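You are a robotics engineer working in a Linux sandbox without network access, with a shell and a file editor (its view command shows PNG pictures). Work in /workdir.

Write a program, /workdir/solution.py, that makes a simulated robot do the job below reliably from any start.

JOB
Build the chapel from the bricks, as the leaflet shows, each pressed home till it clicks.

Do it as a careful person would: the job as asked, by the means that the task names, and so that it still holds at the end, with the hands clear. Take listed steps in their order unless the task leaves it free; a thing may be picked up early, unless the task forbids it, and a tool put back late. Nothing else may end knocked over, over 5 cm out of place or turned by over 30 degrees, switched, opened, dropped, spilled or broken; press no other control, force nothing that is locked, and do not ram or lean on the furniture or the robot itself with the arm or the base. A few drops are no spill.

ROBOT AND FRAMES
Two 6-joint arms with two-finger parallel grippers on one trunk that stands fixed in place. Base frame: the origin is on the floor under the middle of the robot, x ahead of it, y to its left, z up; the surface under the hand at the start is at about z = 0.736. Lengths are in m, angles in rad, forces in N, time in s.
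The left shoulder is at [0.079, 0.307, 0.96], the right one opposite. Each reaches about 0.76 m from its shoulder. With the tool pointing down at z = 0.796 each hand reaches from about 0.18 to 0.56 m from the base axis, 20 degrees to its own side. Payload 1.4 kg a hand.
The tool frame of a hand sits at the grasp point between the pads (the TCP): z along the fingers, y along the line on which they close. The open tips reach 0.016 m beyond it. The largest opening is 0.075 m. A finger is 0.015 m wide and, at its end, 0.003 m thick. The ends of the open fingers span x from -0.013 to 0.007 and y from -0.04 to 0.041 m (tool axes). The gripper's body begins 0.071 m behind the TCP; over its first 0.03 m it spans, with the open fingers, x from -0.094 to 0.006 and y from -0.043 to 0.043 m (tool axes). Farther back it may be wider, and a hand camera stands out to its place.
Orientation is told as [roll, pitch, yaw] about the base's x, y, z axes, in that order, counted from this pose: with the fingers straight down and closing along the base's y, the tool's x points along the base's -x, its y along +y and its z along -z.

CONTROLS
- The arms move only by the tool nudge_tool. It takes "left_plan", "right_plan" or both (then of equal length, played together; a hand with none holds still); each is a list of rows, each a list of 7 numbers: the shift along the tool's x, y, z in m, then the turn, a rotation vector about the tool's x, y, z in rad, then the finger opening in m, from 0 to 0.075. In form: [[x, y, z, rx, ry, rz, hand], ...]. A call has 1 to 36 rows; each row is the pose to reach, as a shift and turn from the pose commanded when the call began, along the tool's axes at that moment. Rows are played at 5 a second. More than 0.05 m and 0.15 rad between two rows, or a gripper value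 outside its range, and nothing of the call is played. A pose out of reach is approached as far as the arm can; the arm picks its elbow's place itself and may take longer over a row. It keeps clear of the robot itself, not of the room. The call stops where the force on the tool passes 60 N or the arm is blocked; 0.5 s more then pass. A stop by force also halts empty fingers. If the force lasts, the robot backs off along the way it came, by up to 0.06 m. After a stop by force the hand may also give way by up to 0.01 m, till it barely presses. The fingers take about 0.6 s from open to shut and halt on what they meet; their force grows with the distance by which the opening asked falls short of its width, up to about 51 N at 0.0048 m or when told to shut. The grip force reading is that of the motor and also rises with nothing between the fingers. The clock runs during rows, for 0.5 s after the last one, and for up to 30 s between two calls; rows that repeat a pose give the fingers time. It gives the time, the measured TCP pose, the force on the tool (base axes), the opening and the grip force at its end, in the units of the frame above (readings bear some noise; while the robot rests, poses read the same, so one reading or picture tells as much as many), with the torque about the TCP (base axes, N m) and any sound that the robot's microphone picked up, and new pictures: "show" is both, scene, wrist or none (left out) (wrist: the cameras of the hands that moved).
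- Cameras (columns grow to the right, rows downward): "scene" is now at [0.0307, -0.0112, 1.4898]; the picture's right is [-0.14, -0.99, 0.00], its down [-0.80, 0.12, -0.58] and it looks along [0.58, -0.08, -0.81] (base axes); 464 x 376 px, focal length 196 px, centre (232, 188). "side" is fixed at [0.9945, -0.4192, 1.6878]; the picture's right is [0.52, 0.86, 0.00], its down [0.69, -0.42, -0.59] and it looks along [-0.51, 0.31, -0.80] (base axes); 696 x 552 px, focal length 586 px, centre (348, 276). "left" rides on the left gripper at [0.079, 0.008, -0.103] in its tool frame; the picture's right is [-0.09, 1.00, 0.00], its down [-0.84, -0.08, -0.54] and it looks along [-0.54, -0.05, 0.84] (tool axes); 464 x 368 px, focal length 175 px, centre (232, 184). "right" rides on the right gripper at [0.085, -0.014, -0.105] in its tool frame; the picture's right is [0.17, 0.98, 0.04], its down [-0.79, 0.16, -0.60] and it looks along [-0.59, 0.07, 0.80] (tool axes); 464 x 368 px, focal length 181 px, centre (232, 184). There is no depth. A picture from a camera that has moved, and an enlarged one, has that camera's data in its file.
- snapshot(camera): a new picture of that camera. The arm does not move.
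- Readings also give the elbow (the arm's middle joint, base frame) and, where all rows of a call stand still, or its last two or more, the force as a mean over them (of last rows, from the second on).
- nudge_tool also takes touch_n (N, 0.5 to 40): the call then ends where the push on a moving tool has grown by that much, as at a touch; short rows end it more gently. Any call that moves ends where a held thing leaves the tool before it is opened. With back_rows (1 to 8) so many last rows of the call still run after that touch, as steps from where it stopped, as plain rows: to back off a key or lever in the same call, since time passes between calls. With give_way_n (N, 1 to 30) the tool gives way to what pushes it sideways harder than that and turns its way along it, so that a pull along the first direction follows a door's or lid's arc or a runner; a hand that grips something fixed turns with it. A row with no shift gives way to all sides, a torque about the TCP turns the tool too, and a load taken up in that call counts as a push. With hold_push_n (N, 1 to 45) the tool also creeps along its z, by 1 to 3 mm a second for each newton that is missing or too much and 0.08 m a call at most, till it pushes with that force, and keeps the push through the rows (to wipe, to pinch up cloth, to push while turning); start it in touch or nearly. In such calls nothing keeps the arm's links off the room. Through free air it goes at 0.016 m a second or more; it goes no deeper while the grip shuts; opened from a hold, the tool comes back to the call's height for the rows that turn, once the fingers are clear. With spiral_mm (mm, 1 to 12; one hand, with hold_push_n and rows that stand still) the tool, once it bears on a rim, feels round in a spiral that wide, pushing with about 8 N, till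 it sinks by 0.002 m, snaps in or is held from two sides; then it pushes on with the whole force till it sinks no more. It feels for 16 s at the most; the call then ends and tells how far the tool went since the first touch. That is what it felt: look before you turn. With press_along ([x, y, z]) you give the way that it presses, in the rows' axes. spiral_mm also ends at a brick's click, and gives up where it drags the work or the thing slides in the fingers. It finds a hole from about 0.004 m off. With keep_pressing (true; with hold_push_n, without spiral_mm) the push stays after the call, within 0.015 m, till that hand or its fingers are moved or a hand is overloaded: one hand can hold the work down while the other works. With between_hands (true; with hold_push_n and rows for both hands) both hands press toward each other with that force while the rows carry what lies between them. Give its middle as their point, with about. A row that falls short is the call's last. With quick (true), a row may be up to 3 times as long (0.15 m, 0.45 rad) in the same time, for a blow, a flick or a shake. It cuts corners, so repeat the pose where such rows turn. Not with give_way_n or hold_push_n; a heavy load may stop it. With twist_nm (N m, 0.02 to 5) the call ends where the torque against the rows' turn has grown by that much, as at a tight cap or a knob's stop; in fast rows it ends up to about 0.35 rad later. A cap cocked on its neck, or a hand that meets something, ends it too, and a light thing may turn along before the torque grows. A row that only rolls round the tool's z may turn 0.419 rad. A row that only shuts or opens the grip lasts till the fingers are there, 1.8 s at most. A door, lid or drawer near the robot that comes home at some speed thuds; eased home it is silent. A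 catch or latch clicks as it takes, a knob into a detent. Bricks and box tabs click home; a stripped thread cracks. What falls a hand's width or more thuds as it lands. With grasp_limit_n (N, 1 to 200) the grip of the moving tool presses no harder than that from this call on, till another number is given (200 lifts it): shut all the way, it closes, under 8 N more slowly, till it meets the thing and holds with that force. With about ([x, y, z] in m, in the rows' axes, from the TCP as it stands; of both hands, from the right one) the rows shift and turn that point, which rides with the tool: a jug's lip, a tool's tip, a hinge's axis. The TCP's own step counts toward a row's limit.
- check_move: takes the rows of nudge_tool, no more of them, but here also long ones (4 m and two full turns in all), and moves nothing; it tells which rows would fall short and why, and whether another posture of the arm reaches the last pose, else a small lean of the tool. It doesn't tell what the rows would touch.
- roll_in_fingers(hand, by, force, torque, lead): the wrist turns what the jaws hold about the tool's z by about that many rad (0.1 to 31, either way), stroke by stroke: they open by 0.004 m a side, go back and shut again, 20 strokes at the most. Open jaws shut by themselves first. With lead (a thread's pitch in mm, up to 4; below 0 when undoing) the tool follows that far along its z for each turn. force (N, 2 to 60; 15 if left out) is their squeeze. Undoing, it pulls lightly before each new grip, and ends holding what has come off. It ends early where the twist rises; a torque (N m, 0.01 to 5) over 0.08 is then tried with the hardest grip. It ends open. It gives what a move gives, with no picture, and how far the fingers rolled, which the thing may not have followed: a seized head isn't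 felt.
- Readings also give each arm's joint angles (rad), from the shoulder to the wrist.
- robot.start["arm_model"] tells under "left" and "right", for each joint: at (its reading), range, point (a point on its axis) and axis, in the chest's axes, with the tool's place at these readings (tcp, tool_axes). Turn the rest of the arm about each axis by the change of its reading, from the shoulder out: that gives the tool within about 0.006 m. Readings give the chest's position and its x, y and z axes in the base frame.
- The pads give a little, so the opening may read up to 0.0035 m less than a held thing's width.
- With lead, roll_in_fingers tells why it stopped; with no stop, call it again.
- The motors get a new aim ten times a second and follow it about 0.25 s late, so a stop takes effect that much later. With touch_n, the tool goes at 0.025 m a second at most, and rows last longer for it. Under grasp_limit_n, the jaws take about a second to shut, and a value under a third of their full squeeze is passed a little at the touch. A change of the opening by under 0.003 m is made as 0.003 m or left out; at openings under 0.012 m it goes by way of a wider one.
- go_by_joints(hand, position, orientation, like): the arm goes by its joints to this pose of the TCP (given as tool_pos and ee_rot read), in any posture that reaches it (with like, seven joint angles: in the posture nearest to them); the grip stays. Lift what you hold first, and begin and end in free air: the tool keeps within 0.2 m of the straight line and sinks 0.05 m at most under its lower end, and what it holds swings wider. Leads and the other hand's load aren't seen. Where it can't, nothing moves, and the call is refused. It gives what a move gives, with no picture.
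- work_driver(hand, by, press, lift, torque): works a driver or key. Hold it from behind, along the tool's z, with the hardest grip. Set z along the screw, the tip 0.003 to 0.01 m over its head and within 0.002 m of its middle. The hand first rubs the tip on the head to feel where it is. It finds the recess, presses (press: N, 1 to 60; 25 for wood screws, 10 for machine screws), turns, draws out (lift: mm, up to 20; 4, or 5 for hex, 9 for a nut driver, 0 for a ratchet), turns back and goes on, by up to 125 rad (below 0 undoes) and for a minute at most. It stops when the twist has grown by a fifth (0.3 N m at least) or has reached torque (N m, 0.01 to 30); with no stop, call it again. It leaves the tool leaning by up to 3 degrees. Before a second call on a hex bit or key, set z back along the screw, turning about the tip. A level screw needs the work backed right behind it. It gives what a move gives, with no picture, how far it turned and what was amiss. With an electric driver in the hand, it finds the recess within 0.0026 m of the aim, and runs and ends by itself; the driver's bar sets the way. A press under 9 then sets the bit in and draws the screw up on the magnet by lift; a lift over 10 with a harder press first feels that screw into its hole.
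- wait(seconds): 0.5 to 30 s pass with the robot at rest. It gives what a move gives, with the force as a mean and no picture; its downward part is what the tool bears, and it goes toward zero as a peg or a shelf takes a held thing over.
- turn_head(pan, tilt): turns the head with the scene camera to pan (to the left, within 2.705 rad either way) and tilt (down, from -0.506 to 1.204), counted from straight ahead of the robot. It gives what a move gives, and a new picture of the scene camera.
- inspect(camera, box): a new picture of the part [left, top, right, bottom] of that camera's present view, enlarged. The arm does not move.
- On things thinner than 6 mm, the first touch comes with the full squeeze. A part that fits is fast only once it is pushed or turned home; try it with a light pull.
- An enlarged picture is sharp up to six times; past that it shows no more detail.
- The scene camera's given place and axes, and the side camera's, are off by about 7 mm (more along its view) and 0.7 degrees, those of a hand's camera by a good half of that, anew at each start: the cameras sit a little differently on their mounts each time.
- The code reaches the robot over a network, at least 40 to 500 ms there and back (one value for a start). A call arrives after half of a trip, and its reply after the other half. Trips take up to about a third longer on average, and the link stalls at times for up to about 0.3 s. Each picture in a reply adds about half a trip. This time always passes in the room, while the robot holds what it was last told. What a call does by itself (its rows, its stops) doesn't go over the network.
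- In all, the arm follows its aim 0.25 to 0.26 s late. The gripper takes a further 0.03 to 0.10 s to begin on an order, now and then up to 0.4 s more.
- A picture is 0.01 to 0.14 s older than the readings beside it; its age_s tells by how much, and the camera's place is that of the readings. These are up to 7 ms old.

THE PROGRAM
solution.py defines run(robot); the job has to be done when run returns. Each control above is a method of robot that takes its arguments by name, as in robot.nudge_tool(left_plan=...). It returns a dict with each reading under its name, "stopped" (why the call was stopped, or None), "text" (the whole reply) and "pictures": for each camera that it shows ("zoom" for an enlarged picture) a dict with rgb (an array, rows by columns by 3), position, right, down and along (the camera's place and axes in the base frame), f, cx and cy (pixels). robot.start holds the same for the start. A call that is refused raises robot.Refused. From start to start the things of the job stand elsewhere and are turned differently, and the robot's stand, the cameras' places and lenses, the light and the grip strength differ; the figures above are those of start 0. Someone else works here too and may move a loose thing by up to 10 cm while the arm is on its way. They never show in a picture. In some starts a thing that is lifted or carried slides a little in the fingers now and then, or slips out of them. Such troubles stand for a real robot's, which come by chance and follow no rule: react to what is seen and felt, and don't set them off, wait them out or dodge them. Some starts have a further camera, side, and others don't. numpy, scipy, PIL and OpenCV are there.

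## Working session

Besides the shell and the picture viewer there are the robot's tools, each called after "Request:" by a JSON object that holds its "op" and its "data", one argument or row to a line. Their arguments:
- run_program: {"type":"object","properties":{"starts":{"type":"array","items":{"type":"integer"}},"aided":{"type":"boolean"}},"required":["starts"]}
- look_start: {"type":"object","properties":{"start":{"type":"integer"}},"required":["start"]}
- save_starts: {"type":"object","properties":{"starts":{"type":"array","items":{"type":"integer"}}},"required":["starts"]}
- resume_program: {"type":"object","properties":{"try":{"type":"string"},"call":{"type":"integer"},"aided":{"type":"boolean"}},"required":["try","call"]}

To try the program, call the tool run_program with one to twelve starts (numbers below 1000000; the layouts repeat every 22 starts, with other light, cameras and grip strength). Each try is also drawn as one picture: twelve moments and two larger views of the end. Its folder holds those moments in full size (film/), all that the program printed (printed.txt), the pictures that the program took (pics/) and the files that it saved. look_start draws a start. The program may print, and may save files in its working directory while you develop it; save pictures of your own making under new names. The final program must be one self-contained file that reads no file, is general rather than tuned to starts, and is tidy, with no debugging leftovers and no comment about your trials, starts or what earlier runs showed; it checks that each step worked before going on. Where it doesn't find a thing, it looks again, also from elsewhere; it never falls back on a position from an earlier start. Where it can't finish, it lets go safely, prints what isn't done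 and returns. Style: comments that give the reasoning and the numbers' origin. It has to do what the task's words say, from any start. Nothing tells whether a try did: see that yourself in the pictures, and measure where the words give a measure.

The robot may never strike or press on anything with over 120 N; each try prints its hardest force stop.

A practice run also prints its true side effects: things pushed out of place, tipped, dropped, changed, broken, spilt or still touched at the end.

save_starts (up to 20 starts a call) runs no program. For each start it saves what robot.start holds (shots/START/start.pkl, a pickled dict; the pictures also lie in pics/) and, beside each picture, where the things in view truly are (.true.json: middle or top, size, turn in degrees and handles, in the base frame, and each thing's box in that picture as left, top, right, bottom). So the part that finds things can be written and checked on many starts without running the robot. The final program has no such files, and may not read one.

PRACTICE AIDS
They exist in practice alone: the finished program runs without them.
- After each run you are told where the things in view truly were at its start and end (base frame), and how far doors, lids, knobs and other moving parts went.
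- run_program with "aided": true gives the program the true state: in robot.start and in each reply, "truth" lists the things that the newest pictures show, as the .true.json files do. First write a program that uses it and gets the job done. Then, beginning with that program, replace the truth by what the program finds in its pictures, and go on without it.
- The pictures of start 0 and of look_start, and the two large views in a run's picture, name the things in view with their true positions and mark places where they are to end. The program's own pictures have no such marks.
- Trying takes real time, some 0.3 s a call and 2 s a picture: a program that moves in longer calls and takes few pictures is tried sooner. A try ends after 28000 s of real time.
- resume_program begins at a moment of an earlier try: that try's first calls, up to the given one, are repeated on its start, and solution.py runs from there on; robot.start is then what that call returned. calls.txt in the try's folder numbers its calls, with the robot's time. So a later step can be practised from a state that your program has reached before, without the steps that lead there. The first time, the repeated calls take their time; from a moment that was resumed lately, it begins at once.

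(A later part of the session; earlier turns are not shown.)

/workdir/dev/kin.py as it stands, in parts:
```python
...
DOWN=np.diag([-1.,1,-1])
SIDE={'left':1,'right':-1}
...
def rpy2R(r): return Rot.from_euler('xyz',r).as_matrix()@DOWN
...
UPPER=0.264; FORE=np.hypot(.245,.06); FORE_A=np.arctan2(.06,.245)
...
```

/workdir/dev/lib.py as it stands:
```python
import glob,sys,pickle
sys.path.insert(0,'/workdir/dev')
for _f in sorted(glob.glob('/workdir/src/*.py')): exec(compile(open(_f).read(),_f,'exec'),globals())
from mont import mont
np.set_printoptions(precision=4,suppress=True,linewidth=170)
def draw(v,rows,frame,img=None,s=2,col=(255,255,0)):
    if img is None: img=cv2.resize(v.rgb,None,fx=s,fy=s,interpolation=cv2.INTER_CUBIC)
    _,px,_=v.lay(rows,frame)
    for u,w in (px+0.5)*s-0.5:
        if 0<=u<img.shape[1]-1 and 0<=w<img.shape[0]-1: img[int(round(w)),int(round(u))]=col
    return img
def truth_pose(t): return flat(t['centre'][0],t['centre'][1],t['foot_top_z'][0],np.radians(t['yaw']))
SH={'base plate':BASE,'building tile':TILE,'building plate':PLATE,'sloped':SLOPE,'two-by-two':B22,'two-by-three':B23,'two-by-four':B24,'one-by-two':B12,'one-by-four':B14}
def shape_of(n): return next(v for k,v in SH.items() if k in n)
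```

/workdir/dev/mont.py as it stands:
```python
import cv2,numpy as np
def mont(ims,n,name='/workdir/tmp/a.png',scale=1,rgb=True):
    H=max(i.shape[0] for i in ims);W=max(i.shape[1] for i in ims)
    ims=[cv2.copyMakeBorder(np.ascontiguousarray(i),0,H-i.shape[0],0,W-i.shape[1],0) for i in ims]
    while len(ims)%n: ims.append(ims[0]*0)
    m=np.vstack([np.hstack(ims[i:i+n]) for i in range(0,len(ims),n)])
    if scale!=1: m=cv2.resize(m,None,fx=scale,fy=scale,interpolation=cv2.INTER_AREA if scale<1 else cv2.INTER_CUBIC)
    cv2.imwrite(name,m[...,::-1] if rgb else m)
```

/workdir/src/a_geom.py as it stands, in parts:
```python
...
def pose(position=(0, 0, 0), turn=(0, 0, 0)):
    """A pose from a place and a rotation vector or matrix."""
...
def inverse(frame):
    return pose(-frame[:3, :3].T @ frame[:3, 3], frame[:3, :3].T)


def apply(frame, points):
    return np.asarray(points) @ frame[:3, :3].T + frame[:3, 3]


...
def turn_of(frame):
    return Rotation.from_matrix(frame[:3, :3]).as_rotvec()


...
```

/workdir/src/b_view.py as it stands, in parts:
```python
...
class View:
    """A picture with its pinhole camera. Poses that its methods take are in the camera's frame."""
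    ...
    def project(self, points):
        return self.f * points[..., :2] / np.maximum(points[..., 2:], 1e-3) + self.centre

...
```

```bash
cd /workdir; cat > tmp/reg.py <<'EOF'
import sys; sys.path.insert(0,'dev')
from lib import *
from kin import *
from scipy.optimize import least_squares
res=pickle.load(open('tmp/cal.pkl','rb'))
def qof(h,j):
    q=np.delete(j,2)
    if h=='left': q=q*[-1,1,1,1,-1,-1]+[0,0,0,0,np.pi,0]
    return q
def chain(h,q):
    F=pose((.06,.3*SIDE[h],.96),(0,0,q[0])); fr=[(F[:3,3].copy(),F[:3,2].copy())]
    F=F@pose((.02,0,0),(0,q[1],0)); fr.append((F[:3,3].copy(),F[:3,1].copy()))
    F=F@pose((0,0,UPPER),(0,q[2],0)); fr.append((F[:3,3].copy(),F[:3,1].copy()))
    F=F@pose((-.06,0,.245),(0,q[3]-np.pi,0)); fr.append((F[:3,3].copy(),F[:3,1].copy()))
    F=F@pose((0,0,-.074),(np.pi/2-q[4],0,0)); fr.append((F[:3,3].copy(),-F[:3,0].copy()))
    F=F@pose((0,0,0),(0,0,-q[5])); fr.append((F[:3,3].copy(),-F[:3,2].copy()))
    F=F@pose(turn=DOWN)@pose((.044,0,.1663))
    return F,fr
if __name__=='__main__':
  for key,obs in res.items():
    h=key[1]; obs=[o for o in obs if o['q']>=0.8]
    for o in obs:
        o['T']=pose(o['tool'][0],rpy2R(o['tool'][1])); o['Q']=qof(h,o['j']); o['M']=inverse(o['T'])@o['read']
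    e=[inverse(o['T'])@chain(h,o['Q'])[0] for o in obs]
    M=np.mean([o['M'] for o in obs],axis=0); M=pose(M[:3,3],Rotation.from_matrix(M[:3,:3]).as_matrix())
    print(key,len(obs),'fk err',np.abs([x[:3,3] for x in e]).max(0),np.abs([turn_of(x) for x in e]).max(0))
    def feats(o):
        F,fr=chain(h,o['Q'])
        pts=[(0.5*(fr[1][0]+fr[2][0]),1.2,2),(0.5*(fr[2][0]+fr[3][0]),1.0,3),(fr[4][0],0.5,4),(apply(F,[-.04,0,-.1]),0.7,6)]
        return np.array([sum(m*9.81*np.cross(p-fr[i][0],-UP)@fr[i][1] for p,m,n in pts if i<n) for i in range(6)])
    for o in obs: o['tau']=feats(o)
    def model(x,o):
        dq=x[:6]+x[12:18]*o['tau']+x[18:24]*np.tanh(o['tau']/0.05)+x[24:30]*(o['Q']-QM)
        return chain(h,o['Q']+dq)[0]@inverse(chain(h,o['Q'])[0])@o['read']@pose(x[6:9],x[9:12])
    QM=np.mean([o['Q'] for o in obs],axis=0)
    def resid(x):
        r=[]
        for o in obs:
            C=model(x,o); E=C@inverse(o['C'])
            r.append(np.r_[apply(E,o['obj'])-o['obj'],turn_of(E)])
        return np.array(r)
    print('  raw',resid(np.zeros(30)).std(0),resid(np.zeros(30)).mean(0))
    for name,pr in (('off',[.05]*6+[.004]*3+[.01]*3+[1e-6]*18),('off+flex',[.05]*6+[.004]*3+[.01]*3+[.02]*6+[1e-6]*12),('+bl',[.05]*6+[.004]*3+[.01]*3+[.02]*6+[.01]*6+[1e-6]*6),('+scale',[.05]*6+[.004]*3+[.01]*3+[.02]*6+[.01]*6+[.02]*6)):
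        pr=np.array(pr)
        s=least_squares(lambda y:np.r_[(resid(y*pr)/([.001]*3+[.006]*3)).ravel(),y],np.zeros(30),loss='soft_l1',max_nfev=12)
        x=s.x*pr; r=resid(x)
        print('  ',name,'med*1.5',np.median(np.abs(r),0)*1500,'std',r.std(0)*1000); print('     ',np.round(x*1000,1)[pr>1e-5])
EOF
time python3 tmp/reg.py
```

```text
('runs/007_start10', 'left') 10 fk err [0.0006 0.0008 0.0007] [0.0027 0.0026 0.0015]
  raw [0.0032 0.0041 0.0048 0.0173 0.0406 0.0115] [-0.0119  0.0034 -0.0043 -0.0512  0.057   0.0965]
   off med*1.5 [1.828  1.1877 1.6115 8.6864 9.5187 5.4994] std [ 2.7827  1.4757  2.8116 13.9812 16.0272  5.4107]
      [-30.7  -1.1   4.6 -35.9 -45.8  92.3  -2.7   0.4   0.4   6.2   4.8  11.6]
   off+flex med*1.5 [ 2.2752  0.894   0.9481 11.3982 13.9926  5.5123] std [ 2.6803  1.2226  1.9249 13.7705 15.2366  5.3917]
      [-29.7 -19.6  17.1 -32.8 -43.6  92.4  -2.2   1.4   0.9   8.7   5.3  13.    0.    1.8  -1.6 -15.6  14.5  -0. ]
   +bl med*1.5 [ 2.4043  0.5257  1.1746  8.7266 17.37    6.7764] std [ 3.0513  1.4004  1.8911 13.5415 17.0775  5.9697]
      [-33.8 -22.3  20.6 -27.6 -49.8  95.5  -2.2   1.2   0.2   8.4   5.6  10.8   0.    2.2  -2.3 -10.    7.6  -0.   -0.   -0.9   0.8  -9.9   1.1  -0.1]
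   +scale med*1.5 [ 2.5508  1.0542  1.4052  8.4465 14.1428  5.4698] std [ 1.6339  1.3294  1.822  14.4863 12.7334  5.7735]
      [-24.6 -62.1  -9.3 -18.2 -30.9  93.7  -2.5   1.7   4.3   8.   10.2  19.7  -0.    6.3   3.1 -20.1   6.9  -0.    0.   -2.   -0.4   3.1   0.4  -0.    7.6   2.3  21.3   0.1
 -20.6  -1.5]
('runs/007_start10', 'right') 32 fk err [0.0007 0.0006 0.0008] [0.0025 0.0021 0.0022]
  raw [0.0034 0.0056 0.0031 0.0183 0.0048 0.0049] [ 0.0028  0.0036  0.0031  0.0152 -0.0294  0.0032]
   off med*1.5 [1.5753 3.0538 1.2835 7.0133 3.6365 5.2986] std [1.6952 3.4019 1.6521 5.4027 5.3983 4.9774]
      [-11.6  29.  -17.3  23.9   1.1  -5.2   2.8  10.2   0.1   3.2   3.3  -1.2]
   off+flex med*1.5 [1.5402 2.8738 0.7082 5.4528 2.9276 5.3083] std [1.5606 3.4462 1.3349 5.0711 5.2781 4.9721]
      [-12.3  46.  -53.7  34.8   0.4  -5.8   3.5   7.6   1.4   1.2   2.4  -2.    0.   -1.6   4.9  12.    6.3   0.2]
   +bl med*1.5 [1.5663 2.9697 0.7193 5.5177 2.7195 5.4014] std [1.5708 3.4454 1.3309 5.0487 5.2809 4.9803]
      [-12.2  44.9 -51.9  35.1   0.5  -5.8   3.5   7.5   1.5   0.9   2.3  -2.    0.   -1.7   4.7  12.3   2.    0.2  -0.    1.3  -1.5   0.2   0.9   0.9]
   +scale med*1.5 [0.8279 0.9986 0.8972 6.0442 2.4305 9.3874] std [ 1.5409  1.2814  1.3552  5.1363  5.2001 10.0586]
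      [ -9.1  24.8 -40.6  31.3   0.8  -5.8   3.1   8.3   0.8   0.9   2.2  -1.6  -0.    0.7   2.9  10.6   0.6   0.2   0.    0.9  -1.3   0.4  -1.1   1.  -16.9 -10.5   3.1   2.1
  -8.2  -1.2]
('runs/007_start15', 'left') 23 fk err [0.0007 0.0005 0.0005] [0.002 0.002 0.002]
  raw [0.0045 0.007  0.0027 0.0127 0.0134 0.0041] [-0.0012 -0.0159  0.0046 -0.0206 -0.0153 -0.0363]
   off med*1.5 [1.989  1.9479 1.1892 8.7992 6.4473 4.2723] std [2.0792 2.8364 1.5945 8.4675 7.9205 3.9741]
      [ 17.3  10.6  -7.   25.2  -8.5 -16.5   0.1   0.9   1.1  -0.8   4.6   2.5]
   off+flex med*1.5 [1.8262 2.9226 0.8454 8.4765 5.5417 4.258 ] std [1.6199 2.9693 1.2339 8.7226 7.7977 4.0025]
      [ 16.7  20.9 -44.   22.   -7.5 -16.6   0.6   1.1   0.6  -2.1   5.1   2.3  -0.   -1.    8.5   3.5  -8.2   0.1]
   +bl med*1.5 [1.7758 2.8485 0.8409 8.8113 5.1442 4.1109] std [1.6375 2.9673 1.2341 8.7815 7.7947 3.9639]
      [ 16.6  20.1 -42.4  23.   -7.7 -16.7   0.6   1.    0.8  -2.7   5.3   2.4  -0.   -1.    8.4   4.9 -12.3   0.1   0.    0.7  -1.3  -0.9   1.3   0.5]
   +scale med*1.5 [1.256  2.1985 0.9284 8.9131 4.6311 6.6429] std [1.3217 2.5135 1.3678 9.1195 7.8898 5.0963]
      [ 15.1  24.6 -26.2  16.1 -10.3 -17.7   0.5   1.7  -0.2  -1.8   5.1   2.4   0.   -1.6   6.    0.5  -6.3   0.1  -0.    0.9  -0.9   0.2   3.5   0.5 -10.6  -4.8  -7.8  -7.9
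   7.3  -3.9]
('runs/007_start15', 'right') 34 fk err [0.0008 0.0008 0.0009] [0.0026 0.0022 0.0021]
  raw [0.0026 0.0059 0.0028 0.0089 0.0111 0.0073] [ 0.0042  0.0034 -0.0022  0.0149 -0.0044  0.0019]
   off med*1.5 [0.874  1.407  0.8442 2.0728 5.5669 4.443 ] std [1.4347 2.0679 0.9062 6.4954 8.3284 6.3301]
      [ 5.  -0.1 12.2 -5.7 20.2  6.3  0.8  2.9 -7.2  4.8  6.8  4.5]
   off+flex med*1.5 [1.119  1.0837 0.7544 2.9973 5.3729 4.0441] std [1.1379 2.0604 1.0265 6.3472 7.0439 6.3273]
      [ 4.6  1.7  2.7  0.7 19.6  6.   0.9  0.9 -6.1  3.1  6.9  4.4  0.  -0.1 -0.1 16.1  7.1 -0.1]
   +bl med*1.5 [1.1521 1.0049 0.7599 2.6956 5.5685 3.9704] std [1.1328 2.0655 1.0111 6.305  7.101  6.3109]
      [ 4.5  2.   3.8 -0.7 19.7  6.   0.9  0.9 -6.1  3.   6.9  4.4 -0.  -0.1 -0.5 15.2  3.1 -0.1  0.   0.1  0.1  2.2  0.7 -0.4]
   +scale med*1.5 [0.7384 1.0153 0.6856 2.6797 4.7974 5.5871] std [0.9891 1.6734 0.985  6.3504 7.1034 7.5188]
      [ 5.7  8.4 -0.3 -0.6 19.7  6.2  0.6  1.2 -6.1  2.3  7.   4.7  0.  -0.9  0.9 12.4 -0.5 -0.1 -0.   0.3 -0.   1.6  1.  -0.5 -7.7  3.9 -0.9 -2.7 -4.  -1.4]
('runs/007_start9', 'left') 36 fk err [0.0007 0.0006 0.0006] [0.0033 0.0023 0.0018]
  raw [0.0031 0.0041 0.0035 0.0134 0.0087 0.0058] [-0.0081  0.0036  0.005   0.0072  0.0275 -0.0219]
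   off med*1.5 [1.2772 2.5967 1.6258 5.0183 7.3217 5.8985] std [1.4118 2.092  2.6489 8.0568 6.6978 6.1025]
      [-12.2  -7.   25.2 -42.8 -15.5 -27.6   3.5  -2.9   4.3   2.8   4.2  -0.2]
   off+flex med*1.5 [1.464  2.2462 1.7802 4.4725 7.0509 6.3851] std [1.4323 2.0452 2.3029 7.4016 6.9846 6.1427]
      [-11.9 -25.   38.9 -43.5 -15.5 -27.3   3.5  -3.4   5.3   2.6   4.   -0.6   0.    1.5  -2.1   1.8  16.    0.2]
   +bl med*1.5 [1.3943 2.401  1.6822 4.5266 7.5189 5.8268] std [1.4022 2.0216 2.3151 7.4564 6.8912 6.1764]
      [-12.  -25.6  33.9 -42.  -15.4 -27.3   3.5  -3.5   5.3   3.7   3.9  -0.6  -0.    1.6  -1.1   1.4  32.7   0.2   0.   -0.9   1.1  -1.8  -3.3   1.1]
   +scale med*1.5 [1.0797 1.6392 1.7943 4.0397 7.6594 4.3868] std [1.3217 1.4545 2.2682 7.3263 7.1785 7.7553]
      [-10.2 -37.8  33.8 -40.8 -14.3 -26.2   3.3  -3.5   6.4   1.    4.5  -0.2   0.    2.9  -0.8   8.2   3.2   0.2   0.   -1.2   1.1  -2.4   0.4   0.8  12.2  -5.8   0.4   3.
  -7.    1.1]
('runs/007_start9', 'right') 35 fk err [0.0006 0.0005 0.0005] [0.0024 0.0033 0.0023]
  raw [0.0036 0.0084 0.0039 0.0157 0.0174 0.0067] [ 0.0048  0.0056 -0.0001  0.0315 -0.0074 -0.038 ]
   off med*1.5 [ 2.2854  4.0851  2.5067 10.7444  4.2343  4.5862] std [1.7794 4.1247 2.1374 9.6966 9.4181 4.9012]
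      [  3.2  -0.1   7.4   4.7  24.2 -38.5   0.5   4.2  -4.4   8.2   4.5   1.7]
   off+flex med*1.5 [2.1013 3.5079 1.4901 8.3328 5.2743 4.5122] std [ 1.9443  4.1375  1.6581  8.6926 10.1169  4.8577]
      [  4.3  20.   -1.8  15.8  24.8 -38.    0.1   1.8  -4.3   4.1   4.1   1.9  -0.   -1.7  -1.9  11.7   0.7  -0.1]
   +bl med*1.5 [2.081  3.4494 1.5089 8.4092 4.9597 4.5666] std [ 1.9377  4.1668  1.6582  8.5833 10.1023  4.8192]
      [  4.2  18.7  -2.2  18.8  24.9 -38.1   0.2   1.7  -4.1   4.    4.1   1.9  -0.   -1.7  -1.9  14.4   1.1  -0.1  -0.    0.7  -0.1  -3.2   0.3  -0.3]
   +scale med*1.5 [1.5228 1.6601 1.5783 9.0159 5.7447 9.8901] std [1.3365 2.0219 1.6476 8.5222 9.922  8.8342]
      [  5.1   9.9   3.   18.5  22.4 -38.7   0.9   2.   -4.8   1.6   3.4   0.6  -0.   -0.1  -2.7   6.5   6.5  -0.2  -0.    0.4   0.1  -2.   -3.   -0.9 -14.4 -20.6 -11.1 -12.8
 -12.   -3.8]
real	0m45.491s
user	0m45.444s
sys	0m0.078s
```

```bash
cd /workdir; cat > tmp/reg2.py <<'EOF'
import sys; sys.path.insert(0,'dev'); sys.path.insert(0,'tmp')
from reg import *
for key,allobs in res.items():
    h=key[1]
    prev=None
    for o in allobs:
        o['T']=pose(o['tool'][0],rpy2R(o['tool'][1])); o['Q']=qof(h,o['j'])
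        o['Qc']=ik(h,rpy2R(o['cmd']['orientation']),np.array(o['cmd']['position']))[0]
        o['dir']=np.sign(o['Qc']-prev) if prev is not None else np.zeros(6); o['step']=o['Qc']-prev if prev is not None else np.zeros(6); prev=o['Qc']
        F,fr=chain(h,o['Q'])
        pts=[(0.5*(fr[1][0]+fr[2][0]),1.2,2),(0.5*(fr[2][0]+fr[3][0]),1.0,3),(fr[4][0],0.5,4),(apply(F,[-.04,0,-.1]),0.7,6)]
        o['tau']=np.array([sum(m*9.81*np.cross(p-fr[i][0],-UP)@fr[i][1] for p,m,n in pts if i<n) for i in range(6)])
        o['J']=np.array([np.r_[np.cross(a,o['obj']-p),a] for p,a in fr]).T
        C=o['read']; o['Jc']=np.array([np.r_[C[:3,i],0,0,0] for i in range(3)]+[np.r_[np.cross(C[:3,i],o['obj']-C[:3,3]),C[:3,i]] for i in range(3)]).T
        E=o['C']@inverse(o['read']); o['e']=np.r_[o['obj']-apply(inverse(E),o['obj']),turn_of(E)]
    obs=[o for o in allobs if o['q']>=0.8]
    print(key,len(obs))
    lag=np.array([o['Q']-o['Qc'] for o in allobs]); D=np.array([o['dir'] for o in allobs]); TAU=np.array([o['tau'] for o in allobs])
    for j in range(6):
        A=np.c_[np.ones(40),D[:,j],TAU[:,j]]; x=np.linalg.lstsq(A,lag[:,j],rcond=None)[0]; print('   lag q%d'%(j+1),np.round(x*1000,1),'res',round((lag[:,j]-A@x).std()*1000,1),end=';')
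    print()
    W=np.array([.001]*3+[.006]*3)
    for name in ('off','off+flex','off+flex+dir','off+flex+dir+world'):
        rows=[]
        for o in obs:
            B=[o['J']*.05,o['Jc']*([.004]*3+[.01]*3)]
            if 'flex' in name: B.append(o['J']*o['tau']*.01)
            if 'dir' in name: B.append(o['J']*o['dir']*.01)
            if 'world' in name: B.append(np.vstack([np.eye(3),np.zeros((3,3))])*.005)
            rows.append(np.hstack(B))
        A=np.array(rows); y=np.array([o['e'] for o in obs]); w=np.ones((len(obs),6))/W
        for it in range(6):
            Aw=(A*w[...,None]).reshape(-1,A.shape[2]); x=np.linalg.solve(Aw.T@Aw+np.eye(A.shape[2]),Aw.T@(y*w).ravel()); r=y-A@x
            w=1/W/np.sqrt(1+(r/W)**2/4)
        print('  ',name,np.round(np.median(np.abs(r),0)*1500,1),np.round(r.std(0)*1000,1), np.round(x[12:]*10,1) if 'world' in name else '')
EOF
time python3 tmp/reg2.py
```

```text
('runs/007_start10', 'left') 10
   lag q1 [-1.7  2.2  0. ] res 5.3;   lag q2 [-10.2 -25.9   1.3] res 7.5;   lag q3 [-21.4 -16.7   5.2] res 4.7;   lag q4 [ -3.  -17.3  15. ] res 7.8;   lag q5 [  1.4 -13.9  10.6] res 4.0;   lag q6 [  0.4 -16.9 -46.4] res 3.3;
   off [1.7 1.1 2.1 7.2 7.  6.2] [ 3.   1.5  2.7 14.2 16.4  5.3] 
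   off+flex [ 2.2  0.8  1.2  8.7 13.1  6.2] [ 2.8  1.3  1.9 14.2 15.2  5.2] 
   off+flex+dir [ 1.2  0.8  1.2  6.6 16.1  4.4] [ 1.5  1.3  2.  13.  14.8  5.3] 
   off+flex+dir+world [ 1.3  1.   1.3  7.2 13.7  5.9] [ 1.1  1.2  1.7 13.2 14.2  5.3] [  0.    1.1  -1.9  -0.1   5.9   0.   -0.7   6.7   9.6  -2.7  -0.5  -4.4 -15.2  -2.6   2.8]
('runs/007_start10', 'right') 32
   lag q1 [0.1 2.1 0. ] res 5.7;   lag q2 [  1.4 -25.3  -0.1] res 9.5;   lag q3 [ 37.  -20.1  -7.6] res 6.0;   lag q4 [ -1.6 -18.6   6. ] res 6.9;   lag q5 [ -1.  -13.2   9.2] res 6.7;   lag q6 [   0.2  -15.5 1375.9] res 3.1;
   off [1.6 2.6 1.3 7.  3.5 4.6] [1.7 3.4 1.7 5.4 5.4 4.9] 
   off+flex [1.5 2.5 0.8 5.8 2.7 4.7] [1.6 3.5 1.4 5.1 5.3 4.9] 
   off+flex+dir [1.5 2.8 1.1 6.1 2.7 5. ] [1.5 3.5 1.3 5.1 5.1 4.4] 
   off+flex+dir+world [0.7 0.8 1.  5.2 3.2 3.8] [1.  1.1 1.3 5.3 4.8 4. ] [ 0.   1.5  3.8  8.4  6.7  0.   1.3 -0.   0.6 -0.5 -1.3 -1.4 20.6 -0.9 -5.7]
('runs/007_start15', 'left') 23
   lag q1 [-2.   2.4  0. ] res 4.4;   lag q2 [-16.8 -27.9   2.1] res 7.9;   lag q3 [-19.  -16.3   4.9] res 7.4;   lag q4 [  0.1 -20.4   1.8] res 8.5;   lag q5 [ -0.1 -19.6   7.9] res 3.1;   lag q6 [  0.3 -11.5  22.6] res 2.0;
   off [2.2 1.9 1.2 9.4 6.6 4.5] [2.1 2.8 1.7 8.6 7.8 4. ] 
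   off+flex [1.7 2.6 0.9 9.  5.6 4.5] [1.6 3.  1.3 8.9 7.9 4. ] 
   off+flex+dir [0.8 1.8 0.8 8.3 5.4 2.5] [1.3 3.2 1.5 9.1 7.9 3.1] 
   off+flex+dir+world [0.6 1.  0.6 6.3 5.3 3.1] [0.7 1.2 1.5 9.5 7.3 3.2] [ 0.   1.9  2.2  2.5 -5.6 -0.   1.9 -4.3 -1.6 -0.8 -2.9 -1.4 22.3 -5.9 -7.8]
('runs/007_start15', 'right') 34
   lag q1 [0.8 1.8 0. ] res 3.6;   lag q2 [  5.1 -20.7  -0.4] res 10.7;   lag q3 [ -4.3 -16.1   1.6] res 6.7;   lag q4 [ -2.7 -18.2  10.8] res 8.9;   lag q5 [ -0.5 -15.1  23.9] res 5.9;   lag q6 [ -0.2 -12.5 793.6] res 4.1;
   off [0.8 1.4 0.8 2.1 5.7 4.3] [1.4 2.1 0.9 6.5 8.3 6.3] 
   off+flex [1.  1.  0.7 2.8 5.8 4.1] [1.1 2.1 1.  6.4 7.2 6.3] 
   off+flex+dir [0.7 1.1 0.6 1.8 4.6 3.8] [1.  2.  1.  5.8 6.9 6.4] 
   off+flex+dir+world [0.6 0.8 0.5 2.1 3.2 2.7] [0.8 1.4 1.  6.  6.9 6. ] [ 0.   1.7  0.2 12.4  7.8 -0.   0.8 -1.   0.1 -0.9 -2.  -1.3  9.3  1.1 -6.2]
('runs/007_start9', 'left') 36
   lag q1 [-1.5  3.6  0. ] res 4.7;   lag q2 [  3.  -21.7  -0.6] res 11.9;   lag q3 [ 29.1 -19.2  -6.1] res 7.1;   lag q4 [ -1.9 -19.9   5.3] res 7.3;   lag q5 [ -0.2 -16.1  33.4] res 5.1;   lag q6 [  -0.   -15.  1743.3] res 2.8;
   off [1.4 2.6 1.7 5.  6.8 5.8] [1.4 2.1 2.7 8.  6.6 6.1] 
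   off+flex [1.4 2.3 1.7 4.3 7.  6.2] [1.4 2.  2.3 7.6 7.  6.1] 
   off+flex+dir [0.9 1.4 1.7 5.1 6.7 5.5] [1.  1.4 2.3 7.6 7.  6.9] 
   off+flex+dir+world [1.1 0.8 1.6 3.3 5.8 4.4] [1.1 1.1 2.  7.5 6.5 6.4] [  0.    1.5   2.1   1.4  -0.2   0.    1.8  -1.4  -0.4  -0.8  -1.5  -1.8 -11.8   1.6  -3.4]
('runs/007_start9', 'right') 35
   lag q1 [0.2 1.6 0. ] res 4.6;   lag q2 [ -4.2 -23.1   0.7] res 6.9;   lag q3 [ -6.5 -14.9   2.3] res 4.9;   lag q4 [ -0.6 -20.4   4.4] res 4.6;   lag q5 [ -1.1 -10.8  21.4] res 5.3;   lag q6 [ -0.3 -12.8 809.7] res 2.6;
   off [ 2.4  3.8  2.6 10.4  4.1  4.2] [2.  4.2 2.2 9.7 9.4 4.8] 
   off+flex [1.9 3.  1.5 7.8 4.1 4.1] [ 2.3  4.2  1.7  8.6 10.4  4.8] 
   off+flex+dir [1.8 2.1 1.3 7.8 6.1 7.1] [1.6 2.9 1.6 8.1 9.9 6.5] 
   off+flex+dir+world [1.  1.4 1.7 7.6 6.6 4.1] [1.  1.2 1.7 7.9 8.1 3.9] [ 0.   1.5 -1.2 11.3  7.8 -0.   1.  -4.1 -1.6 -0.8 -2.4 -2.3 16.8  4.3 -3.5]
real	0m0.623s
user	0m0.740s
sys	0m0.051s
```

```bash
cd /workdir; cat > tmp/f.py <<'EOF'
import sys; sys.path.insert(0,'dev')
from lib import *
from kin import *
ims=[]
for d in ('runs/006_start1','runs/006_start4'):
    log=pickle.load(open(d+'/log.pkl','rb'))
    for i,(n,k,r) in enumerate(log):
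        if d.endswith('1'): print(i,n,{a:(b if a in('camera','hand') else '') for a,b in k.items()},r.get('t'),r.get('left_width'),r.get('right_width'))
    z=[r['pictures']['zoom'] for n,k,r in log if n=='inspect']
    ims+=[p['rgb'] for p in z[11:15]]
mont(ims,4)
EOF
python3 tmp/f.py
```

```text
0 start {} 0.0 0.0751 0.0751
1 go_by_joints {'hand': 'left', 'position': '', 'orientation': ''} 2.1 0.0751 0.0751
2 go_by_joints {'hand': 'right', 'position': '', 'orientation': ''} 4.1 0.0751 0.0751
3 turn_head {'pan': '', 'tilt': ''} 5.5 0.0751 0.0751
4 inspect {'camera': 'scene', 'box': ''} None None None
5 inspect {'camera': 'scene', 'box': ''} None None None
6 inspect {'camera': 'scene', 'box': ''} None None None
7 inspect {'camera': 'scene', 'box': ''} None None None
8 inspect {'camera': 'scene', 'box': ''} None None None
9 inspect {'camera': 'scene', 'box': ''} None None None
10 inspect {'camera': 'scene', 'box': ''} None None None
11 inspect {'camera': 'scene', 'box': ''} None None None
12 inspect {'camera': 'scene', 'box': ''} None None None
13 inspect {'camera': 'scene', 'box': ''} None None None
14 go_by_joints {'hand': 'left', 'position': '', 'orientation': ''} 10.9 0.0751 0.0751
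15 wait {'seconds': ''} 12.2 0.0751 0.0751
16 snapshot {'camera': 'left'} None None None
17 inspect {'camera': 'left', 'box': ''} None None None
18 nudge_tool {'left_plan': ''} 13.8 0.0751 0.0751
19 inspect {'camera': 'left', 'box': ''} None None None
20 nudge_tool {'left_plan': ''} 15.2 0.0401 0.0751
21 inspect {'camera': 'left', 'box': ''} None None None
22 nudge_tool {'left_plan': ''} 16.8 0.016 0.0751
23 inspect {'camera': 'left', 'box': ''} None None None
24 nudge_tool {'left_plan': ''} 18.5 0.0751 0.0751
25 inspect {'camera': 'left', 'box': ''} None None None
26 go_by_joints {'hand': 'left', 'position': '', 'orientation': ''} 20.2 0.0751 0.0751
27 wait {'seconds': ''} 21.5 0.0751 0.0751
28 snapshot {'camera': 'left'} None None None
29 inspect {'camera': 'left', 'box': ''} None None None
30 go_by_joints {'hand': 'left', 'position': '', 'orientation': ''} 23.8 0.0751 0.0751
31 wait {'seconds': ''} 25.0 0.0751 0.0751
32 snapshot {'camera': 'left'} None None None
33 inspect {'camera': 'left', 'box': ''} None None None
34 go_by_joints {'hand': 'left', 'position': '', 'orientation': ''} 26.8 0.0751 0.0751
35 wait {'seconds': ''} 28.1 0.0751 0.0751
36 snapshot {'camera': 'left'} None None None
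37 inspect {'camera': 'left', 'box': ''} None None None
38 go_by_joints {'hand': 'left', 'position': '', 'orientation': ''} 30.2 0.0751 0.0751
39 go_by_joints {'hand': 'left', 'position': '', 'orientation': ''} 32.0 0.0751 0.0751
40 go_by_joints {'hand': 'right', 'position': '', 'orientation': ''} 34.2 0.0751 0.0751
41 wait {'seconds': ''} 35.4 0.0751 0.0751
42 snapshot {'camera': 'right'} None None None
43 inspect {'camera': 'right', 'box': ''} None None None
44 nudge_tool {'right_plan': ''} 37.0 0.0751 0.0751
45 inspect {'camera': 'right', 'box': ''} None None None
46 nudge_tool {'right_plan': ''} 38.5 0.0751 0.0401
47 inspect {'camera': 'right', 'box': ''} None None None
48 nudge_tool {'right_plan': ''} 39.9 0.0751 0.016
49 inspect {'camera': 'right', 'box': ''} None None None
50 nudge_tool {'right_plan': ''} 41.6 0.0751 0.0745
51 inspect {'camera': 'right', 'box': ''} None None None
52 go_by_joints {'hand': 'right', 'position': '', 'orientation': ''} 43.5 0.0751 0.0745
53 wait {'seconds': ''} 44.7 0.0751 0.0745
54 snapshot {'camera': 'right'} None None None
55 inspect {'camera': 'right', 'box': ''} None None None
56 go_by_joints {'hand': 'right', 'position': '', 'orientation': ''} 46.9 0.0751 0.0745
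57 wait {'seconds': ''} 48.2 0.0751 0.0745
58 snapshot {'camera': 'right'} None None None
59 inspect {'camera': 'right', 'box': ''} None None None
60 go_by_joints {'hand': 'right', 'position': '', 'orientation': ''} 50.5 0.0751 0.0745
61 wait {'seconds': ''} 51.7 0.0751 0.0745
62 snapshot {'camera': 'right'} None None None
63 inspect {'camera': 'right', 'box': ''} None None None
64 go_by_joints {'hand': 'right', 'position': '', 'orientation': ''} 53.8 0.0751 0.0745
65 go_by_joints {'hand': 'right', 'position': '', 'orientation': ''} 55.6 0.0751 0.0745
```

View /workdir/tmp/a.png

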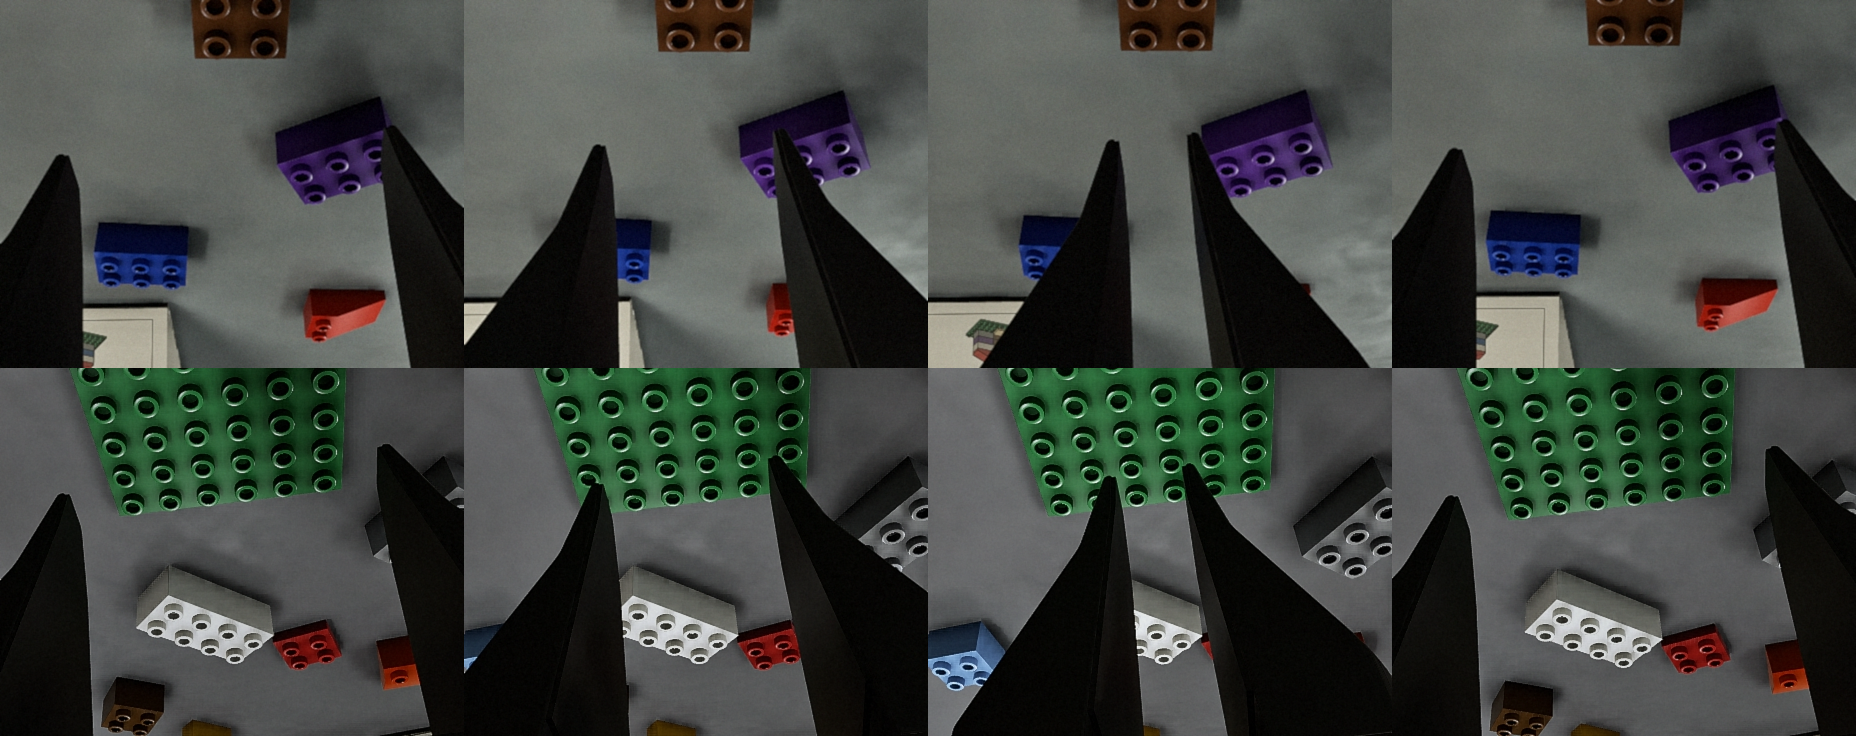

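```bash
cd /workdir; cat > tmp/f.py <<'EOF'
import sys; sys.path.insert(0,'dev')
from lib import *
from kin import *
ims=[]
for d in sorted(glob.glob('runs/007*')):
    log=pickle.load(open(d+'/log.pkl','rb'))
    z=[r['pictures']['zoom'] for n,k,r in log if n=='inspect' and k['camera']=='scene']
    ims+=[p['rgb'] for p in z[8:]]
print(len(ims))
mont([np.uint8(255*(i/255.)**0.6) for i in ims],3,scale=1.3)
EOF
python3 tmp/f.py
```

```text
0Traceback (most recent call last):
  File "/workdir/tmp/f.py", line 10, in <module>
    mont([np.uint8(255*(i/255.)**0.6) for i in ims],3,scale=1.3)
    ~~~~^^^^^^^^^^^^^^^^^^^^^^^^^^^^^^^^^^^^^^^^^^^^^^^^^^^^^^^^
  File "/workdir/dev/mont.py", line 3, in mont
    H=max(i.shape[0] for i in ims);W=max(i.shape[1] for i in ims)
ValueError: max() iterable argument is empty
```

View /workdir/tmp/a.png

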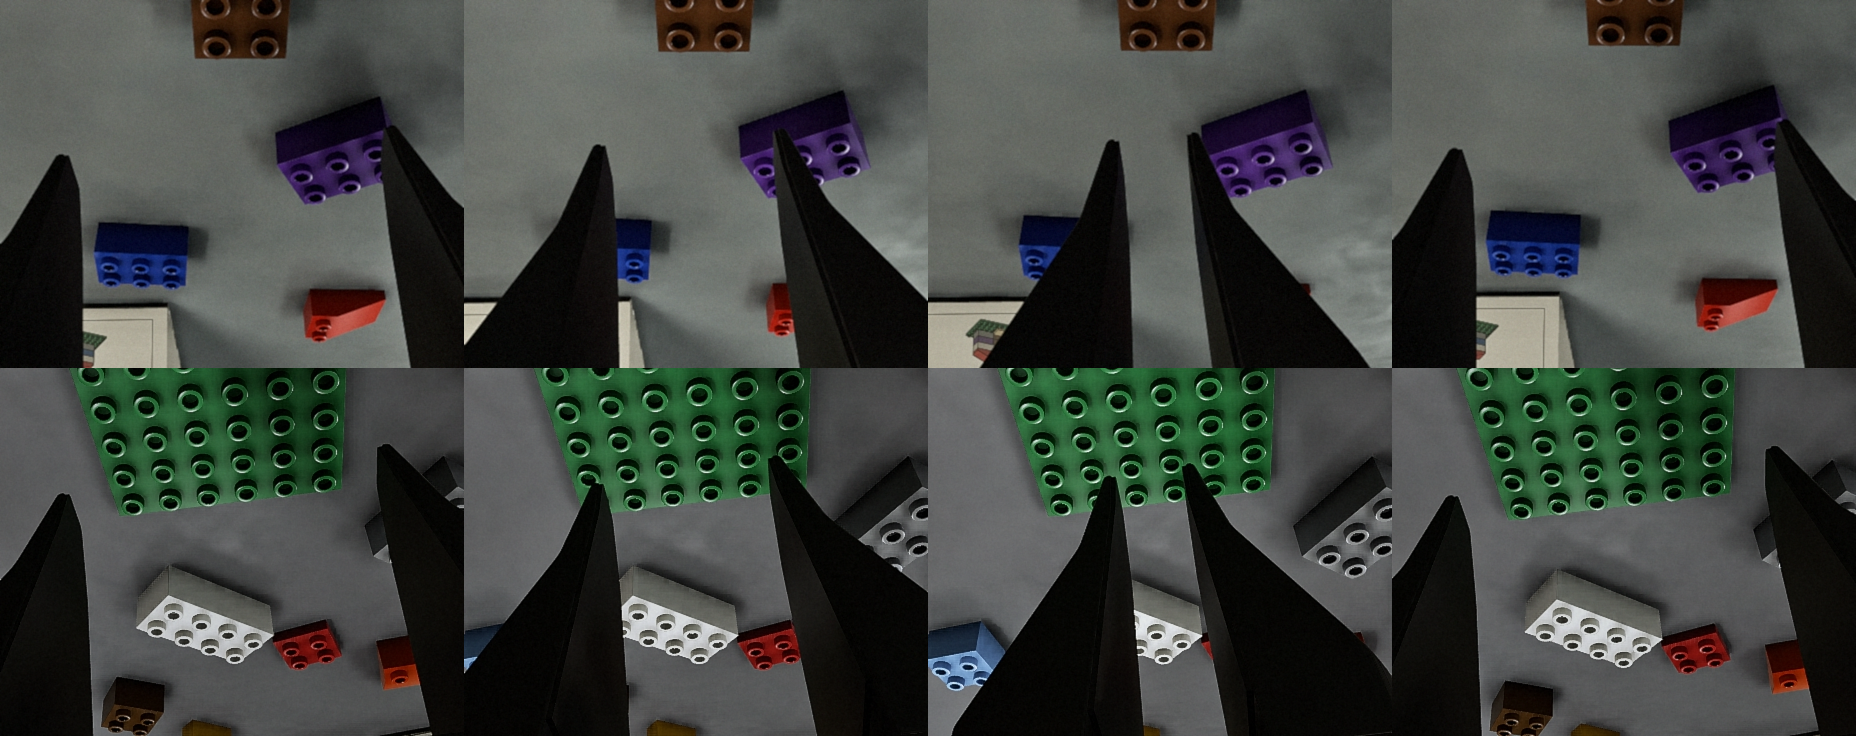

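```bash
cd /workdir; cat > tmp/f2.py <<'EOF'
import sys; sys.path.insert(0,'dev')
from lib import *
from kin import *
from scipy.optimize import least_squares
data=[]
for d in sorted(glob.glob('runs/006*')):
    log=pickle.load(open(d+'/log.pkl','rb'))
    for h in SIDE:
        sets=[(log[i-1][2],r['pictures']['zoom']) for i,(n,k,r) in enumerate(log) if n=='inspect' and k['camera']==h and log[i-1][0]=='nudge_tool'][:3]
        vs=[View(p) for _,p in sets]
        g=[cv2.GaussianBlur(v.rgb.max(axis=2).astype(np.float32),(0,0),0.8) for v in vs]
        tips=[];masks=[]
        for (rd,p),v,im in zip(sets,vs,g):
            T=pose(rd[h+'_tool_pos'],rpy2R(rd[h+'_ee_rot'])); M=inverse(T)@v.frame
            dark=np.median(np.sort(im[-30:].ravel())[:2000]); bg=np.median(im[:100])
            m=np.uint8(im<dark+0.3*(bg-dark)); n,lab=cv2.connectedComponents(m)
            row=[]
            mk=np.zeros_like(m)
            for s in (-1,1):
                px=v.project(apply(inverse(M),[0,s*(rd[h+'_width']/2+0.008),-0.018])).astype(int); px=np.clip(px,0,v.size-1)
                l=lab[px[1],px[0]]
                pts=np.argwhere(lab==l)[:,::-1]; top=pts[pts[:,1]<=pts[:,1].min()+2]; row.append([top[:,0].mean(),pts[:,1].min()] if l else [np.nan]*2); mk|=(lab==l)
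            tips.append(row); masks.append(mk)
        tips=np.array(tips); W=np.array([rd[h+'_width'] for rd,_ in sets])
        def f(x):
            P=np.array([[[x[0],x[1]+s*(w/2+x[3]),x[2]] for s in (-1,1)] for w in W])
            C=pose((0,0,0),x[4:7]); 
            return np.r_[np.nan_to_num(vs[0].project(apply(inverse(M),(P-[x[0],x[1],x[2]])@C[:3,:3].T+x[:3]))-tips).ravel(),x[4:7]/0.007]
        s=least_squares(f,[0,0,.016,.001,0,0,0],loss='cauchy',x_scale=0.001)
        print(d[-7:],h,np.round(s.x*1000,1),np.round(np.abs(s.fun[:-3]).max(),1),np.round(M[:3,3],3))
        data.append(dict(vs=vs,W=W,M=M,x=s.x,ok=np.abs(s.fun[:-3]).max()<1.5,masks=masks))
X=np.array([d['x'] for d in data if d['ok']]); print(len(X),X.mean(0)*1000,X.std(0)*1000)
for d in data: d['pics']=[dict(rgb=v.rgb,f=v.f,centre=v.centre) for v in d.pop('vs')]
pickle.dump(data,open('tmp/fing.pkl','wb'))
EOF
python3 tmp/f2.py
```

```text
_start1 left [ 4.  -0.9 12.9  1.8  2.3 -0.  -4.5] 24.8 [ 0.085  0.004 -0.106]
_start1 right [ 7.9  0.9 13.7  1.6  1.1  0.  -0.2] 2.9 [ 0.083 -0.003 -0.107]
start11 left [ 3.8 -4.7 15.2  2.5 -1.9 -0.   3.4] 0.8 [ 0.083  0.005 -0.108]
start11 right [ 8.  -1.6 11.3  1.4 -0.9 -0.   1.5] 5.0 [ 0.078 -0.012 -0.103]
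start13 left [ 1.6 -1.2 20.8  2.7 -0.8  0.   0.2] 7.5 [ 0.082  0.002 -0.108]
start13 right [-3.8 -4.  17.6 -1.3 -0.4 -0.   0.7] 0.3 [ 0.084 -0.011 -0.104]
start16 left [ 3.1  1.3 10.7  1.7 -2.  -0.  -0.3] 2.1 [ 0.08   0.008 -0.108]
start16 right [ 6.4 -0.2 18.9  4.3  0.6  0.  -0.1] 8.7 [ 0.084 -0.003 -0.107]
_start3 left [ 0.3 -3.1 17.5  2.2  0.7 -0.  -5.9] 3.8 [ 0.085  0.007 -0.108]
_start3 right [-2.2  0.5 26.8  5.3  1.4  0.  -0.5] 10.6 [ 0.079 -0.007 -0.104]
_start4 left [ 9.9 -0.2 19.6  1.8  1.7 -0.  -5.8] 43.0 [ 0.081  0.004 -0.107]
_start4 right [ 6.1  0.3 18.5  1.5 -2.5  0.   0.8] 3.8 [ 0.085 -0.008 -0.106]
_start6 left [ 2.5  0.7 26.7  5.7  0.9 -0.  -1. ] 16.8 [ 0.082  0.006 -0.103]
_start6 right [ 3.7 -2.9 17.4  1.6 -7.5  0.   2.6] 0.7 [ 0.077 -0.008 -0.104]
_start8 left [ 3.6 -3.5 20.3  2.3 -0.4 -0.   3.1] 3.8 [ 0.08   0.007 -0.108]
_start8 right [ 3.2 -3.6 17.3  1.3 -0.1 -0.  -0.4] 10.7 [ 0.08  -0.009 -0.106]
3 [ 1.241  -3.8531 16.7074  0.9365 -3.2741  0.0012  2.2264] [3.5533 0.7532 1.1011 1.5937 3.0866 0.002  1.1629]
```

```bash
cd /workdir; cat > tmp/f3.py <<'EOF'
import sys; sys.path.insert(0,'dev')
from lib import *
data=pickle.load(open('tmp/fing.pkl','rb'))
ims=[]
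for i in (2,13,5):
    d=data[i]
    for k in (0,1):
        p=d['pics'][k]
        for s in (-1,1):
            P=apply(inverse(d['M']),[0.003,s*(d['W'][k]/2+.003),0.003]); u,v=(p['f']*P[:2]/P[2]+p['centre']).astype(int)
            im=np.pad(p['rgb'],((100,100),(100,100),(0,0)))[v+100-75:v+100+85,u+100-55:u+100+55]
            ims.append(cv2.resize(np.uint8(255*(im/255.)**0.5),None,fx=3,fy=3,interpolation=cv2.INTER_CUBIC))
mont(ims,6,scale=0.9)
EOF
python3 tmp/f3.py
```

```text
(no output)
```

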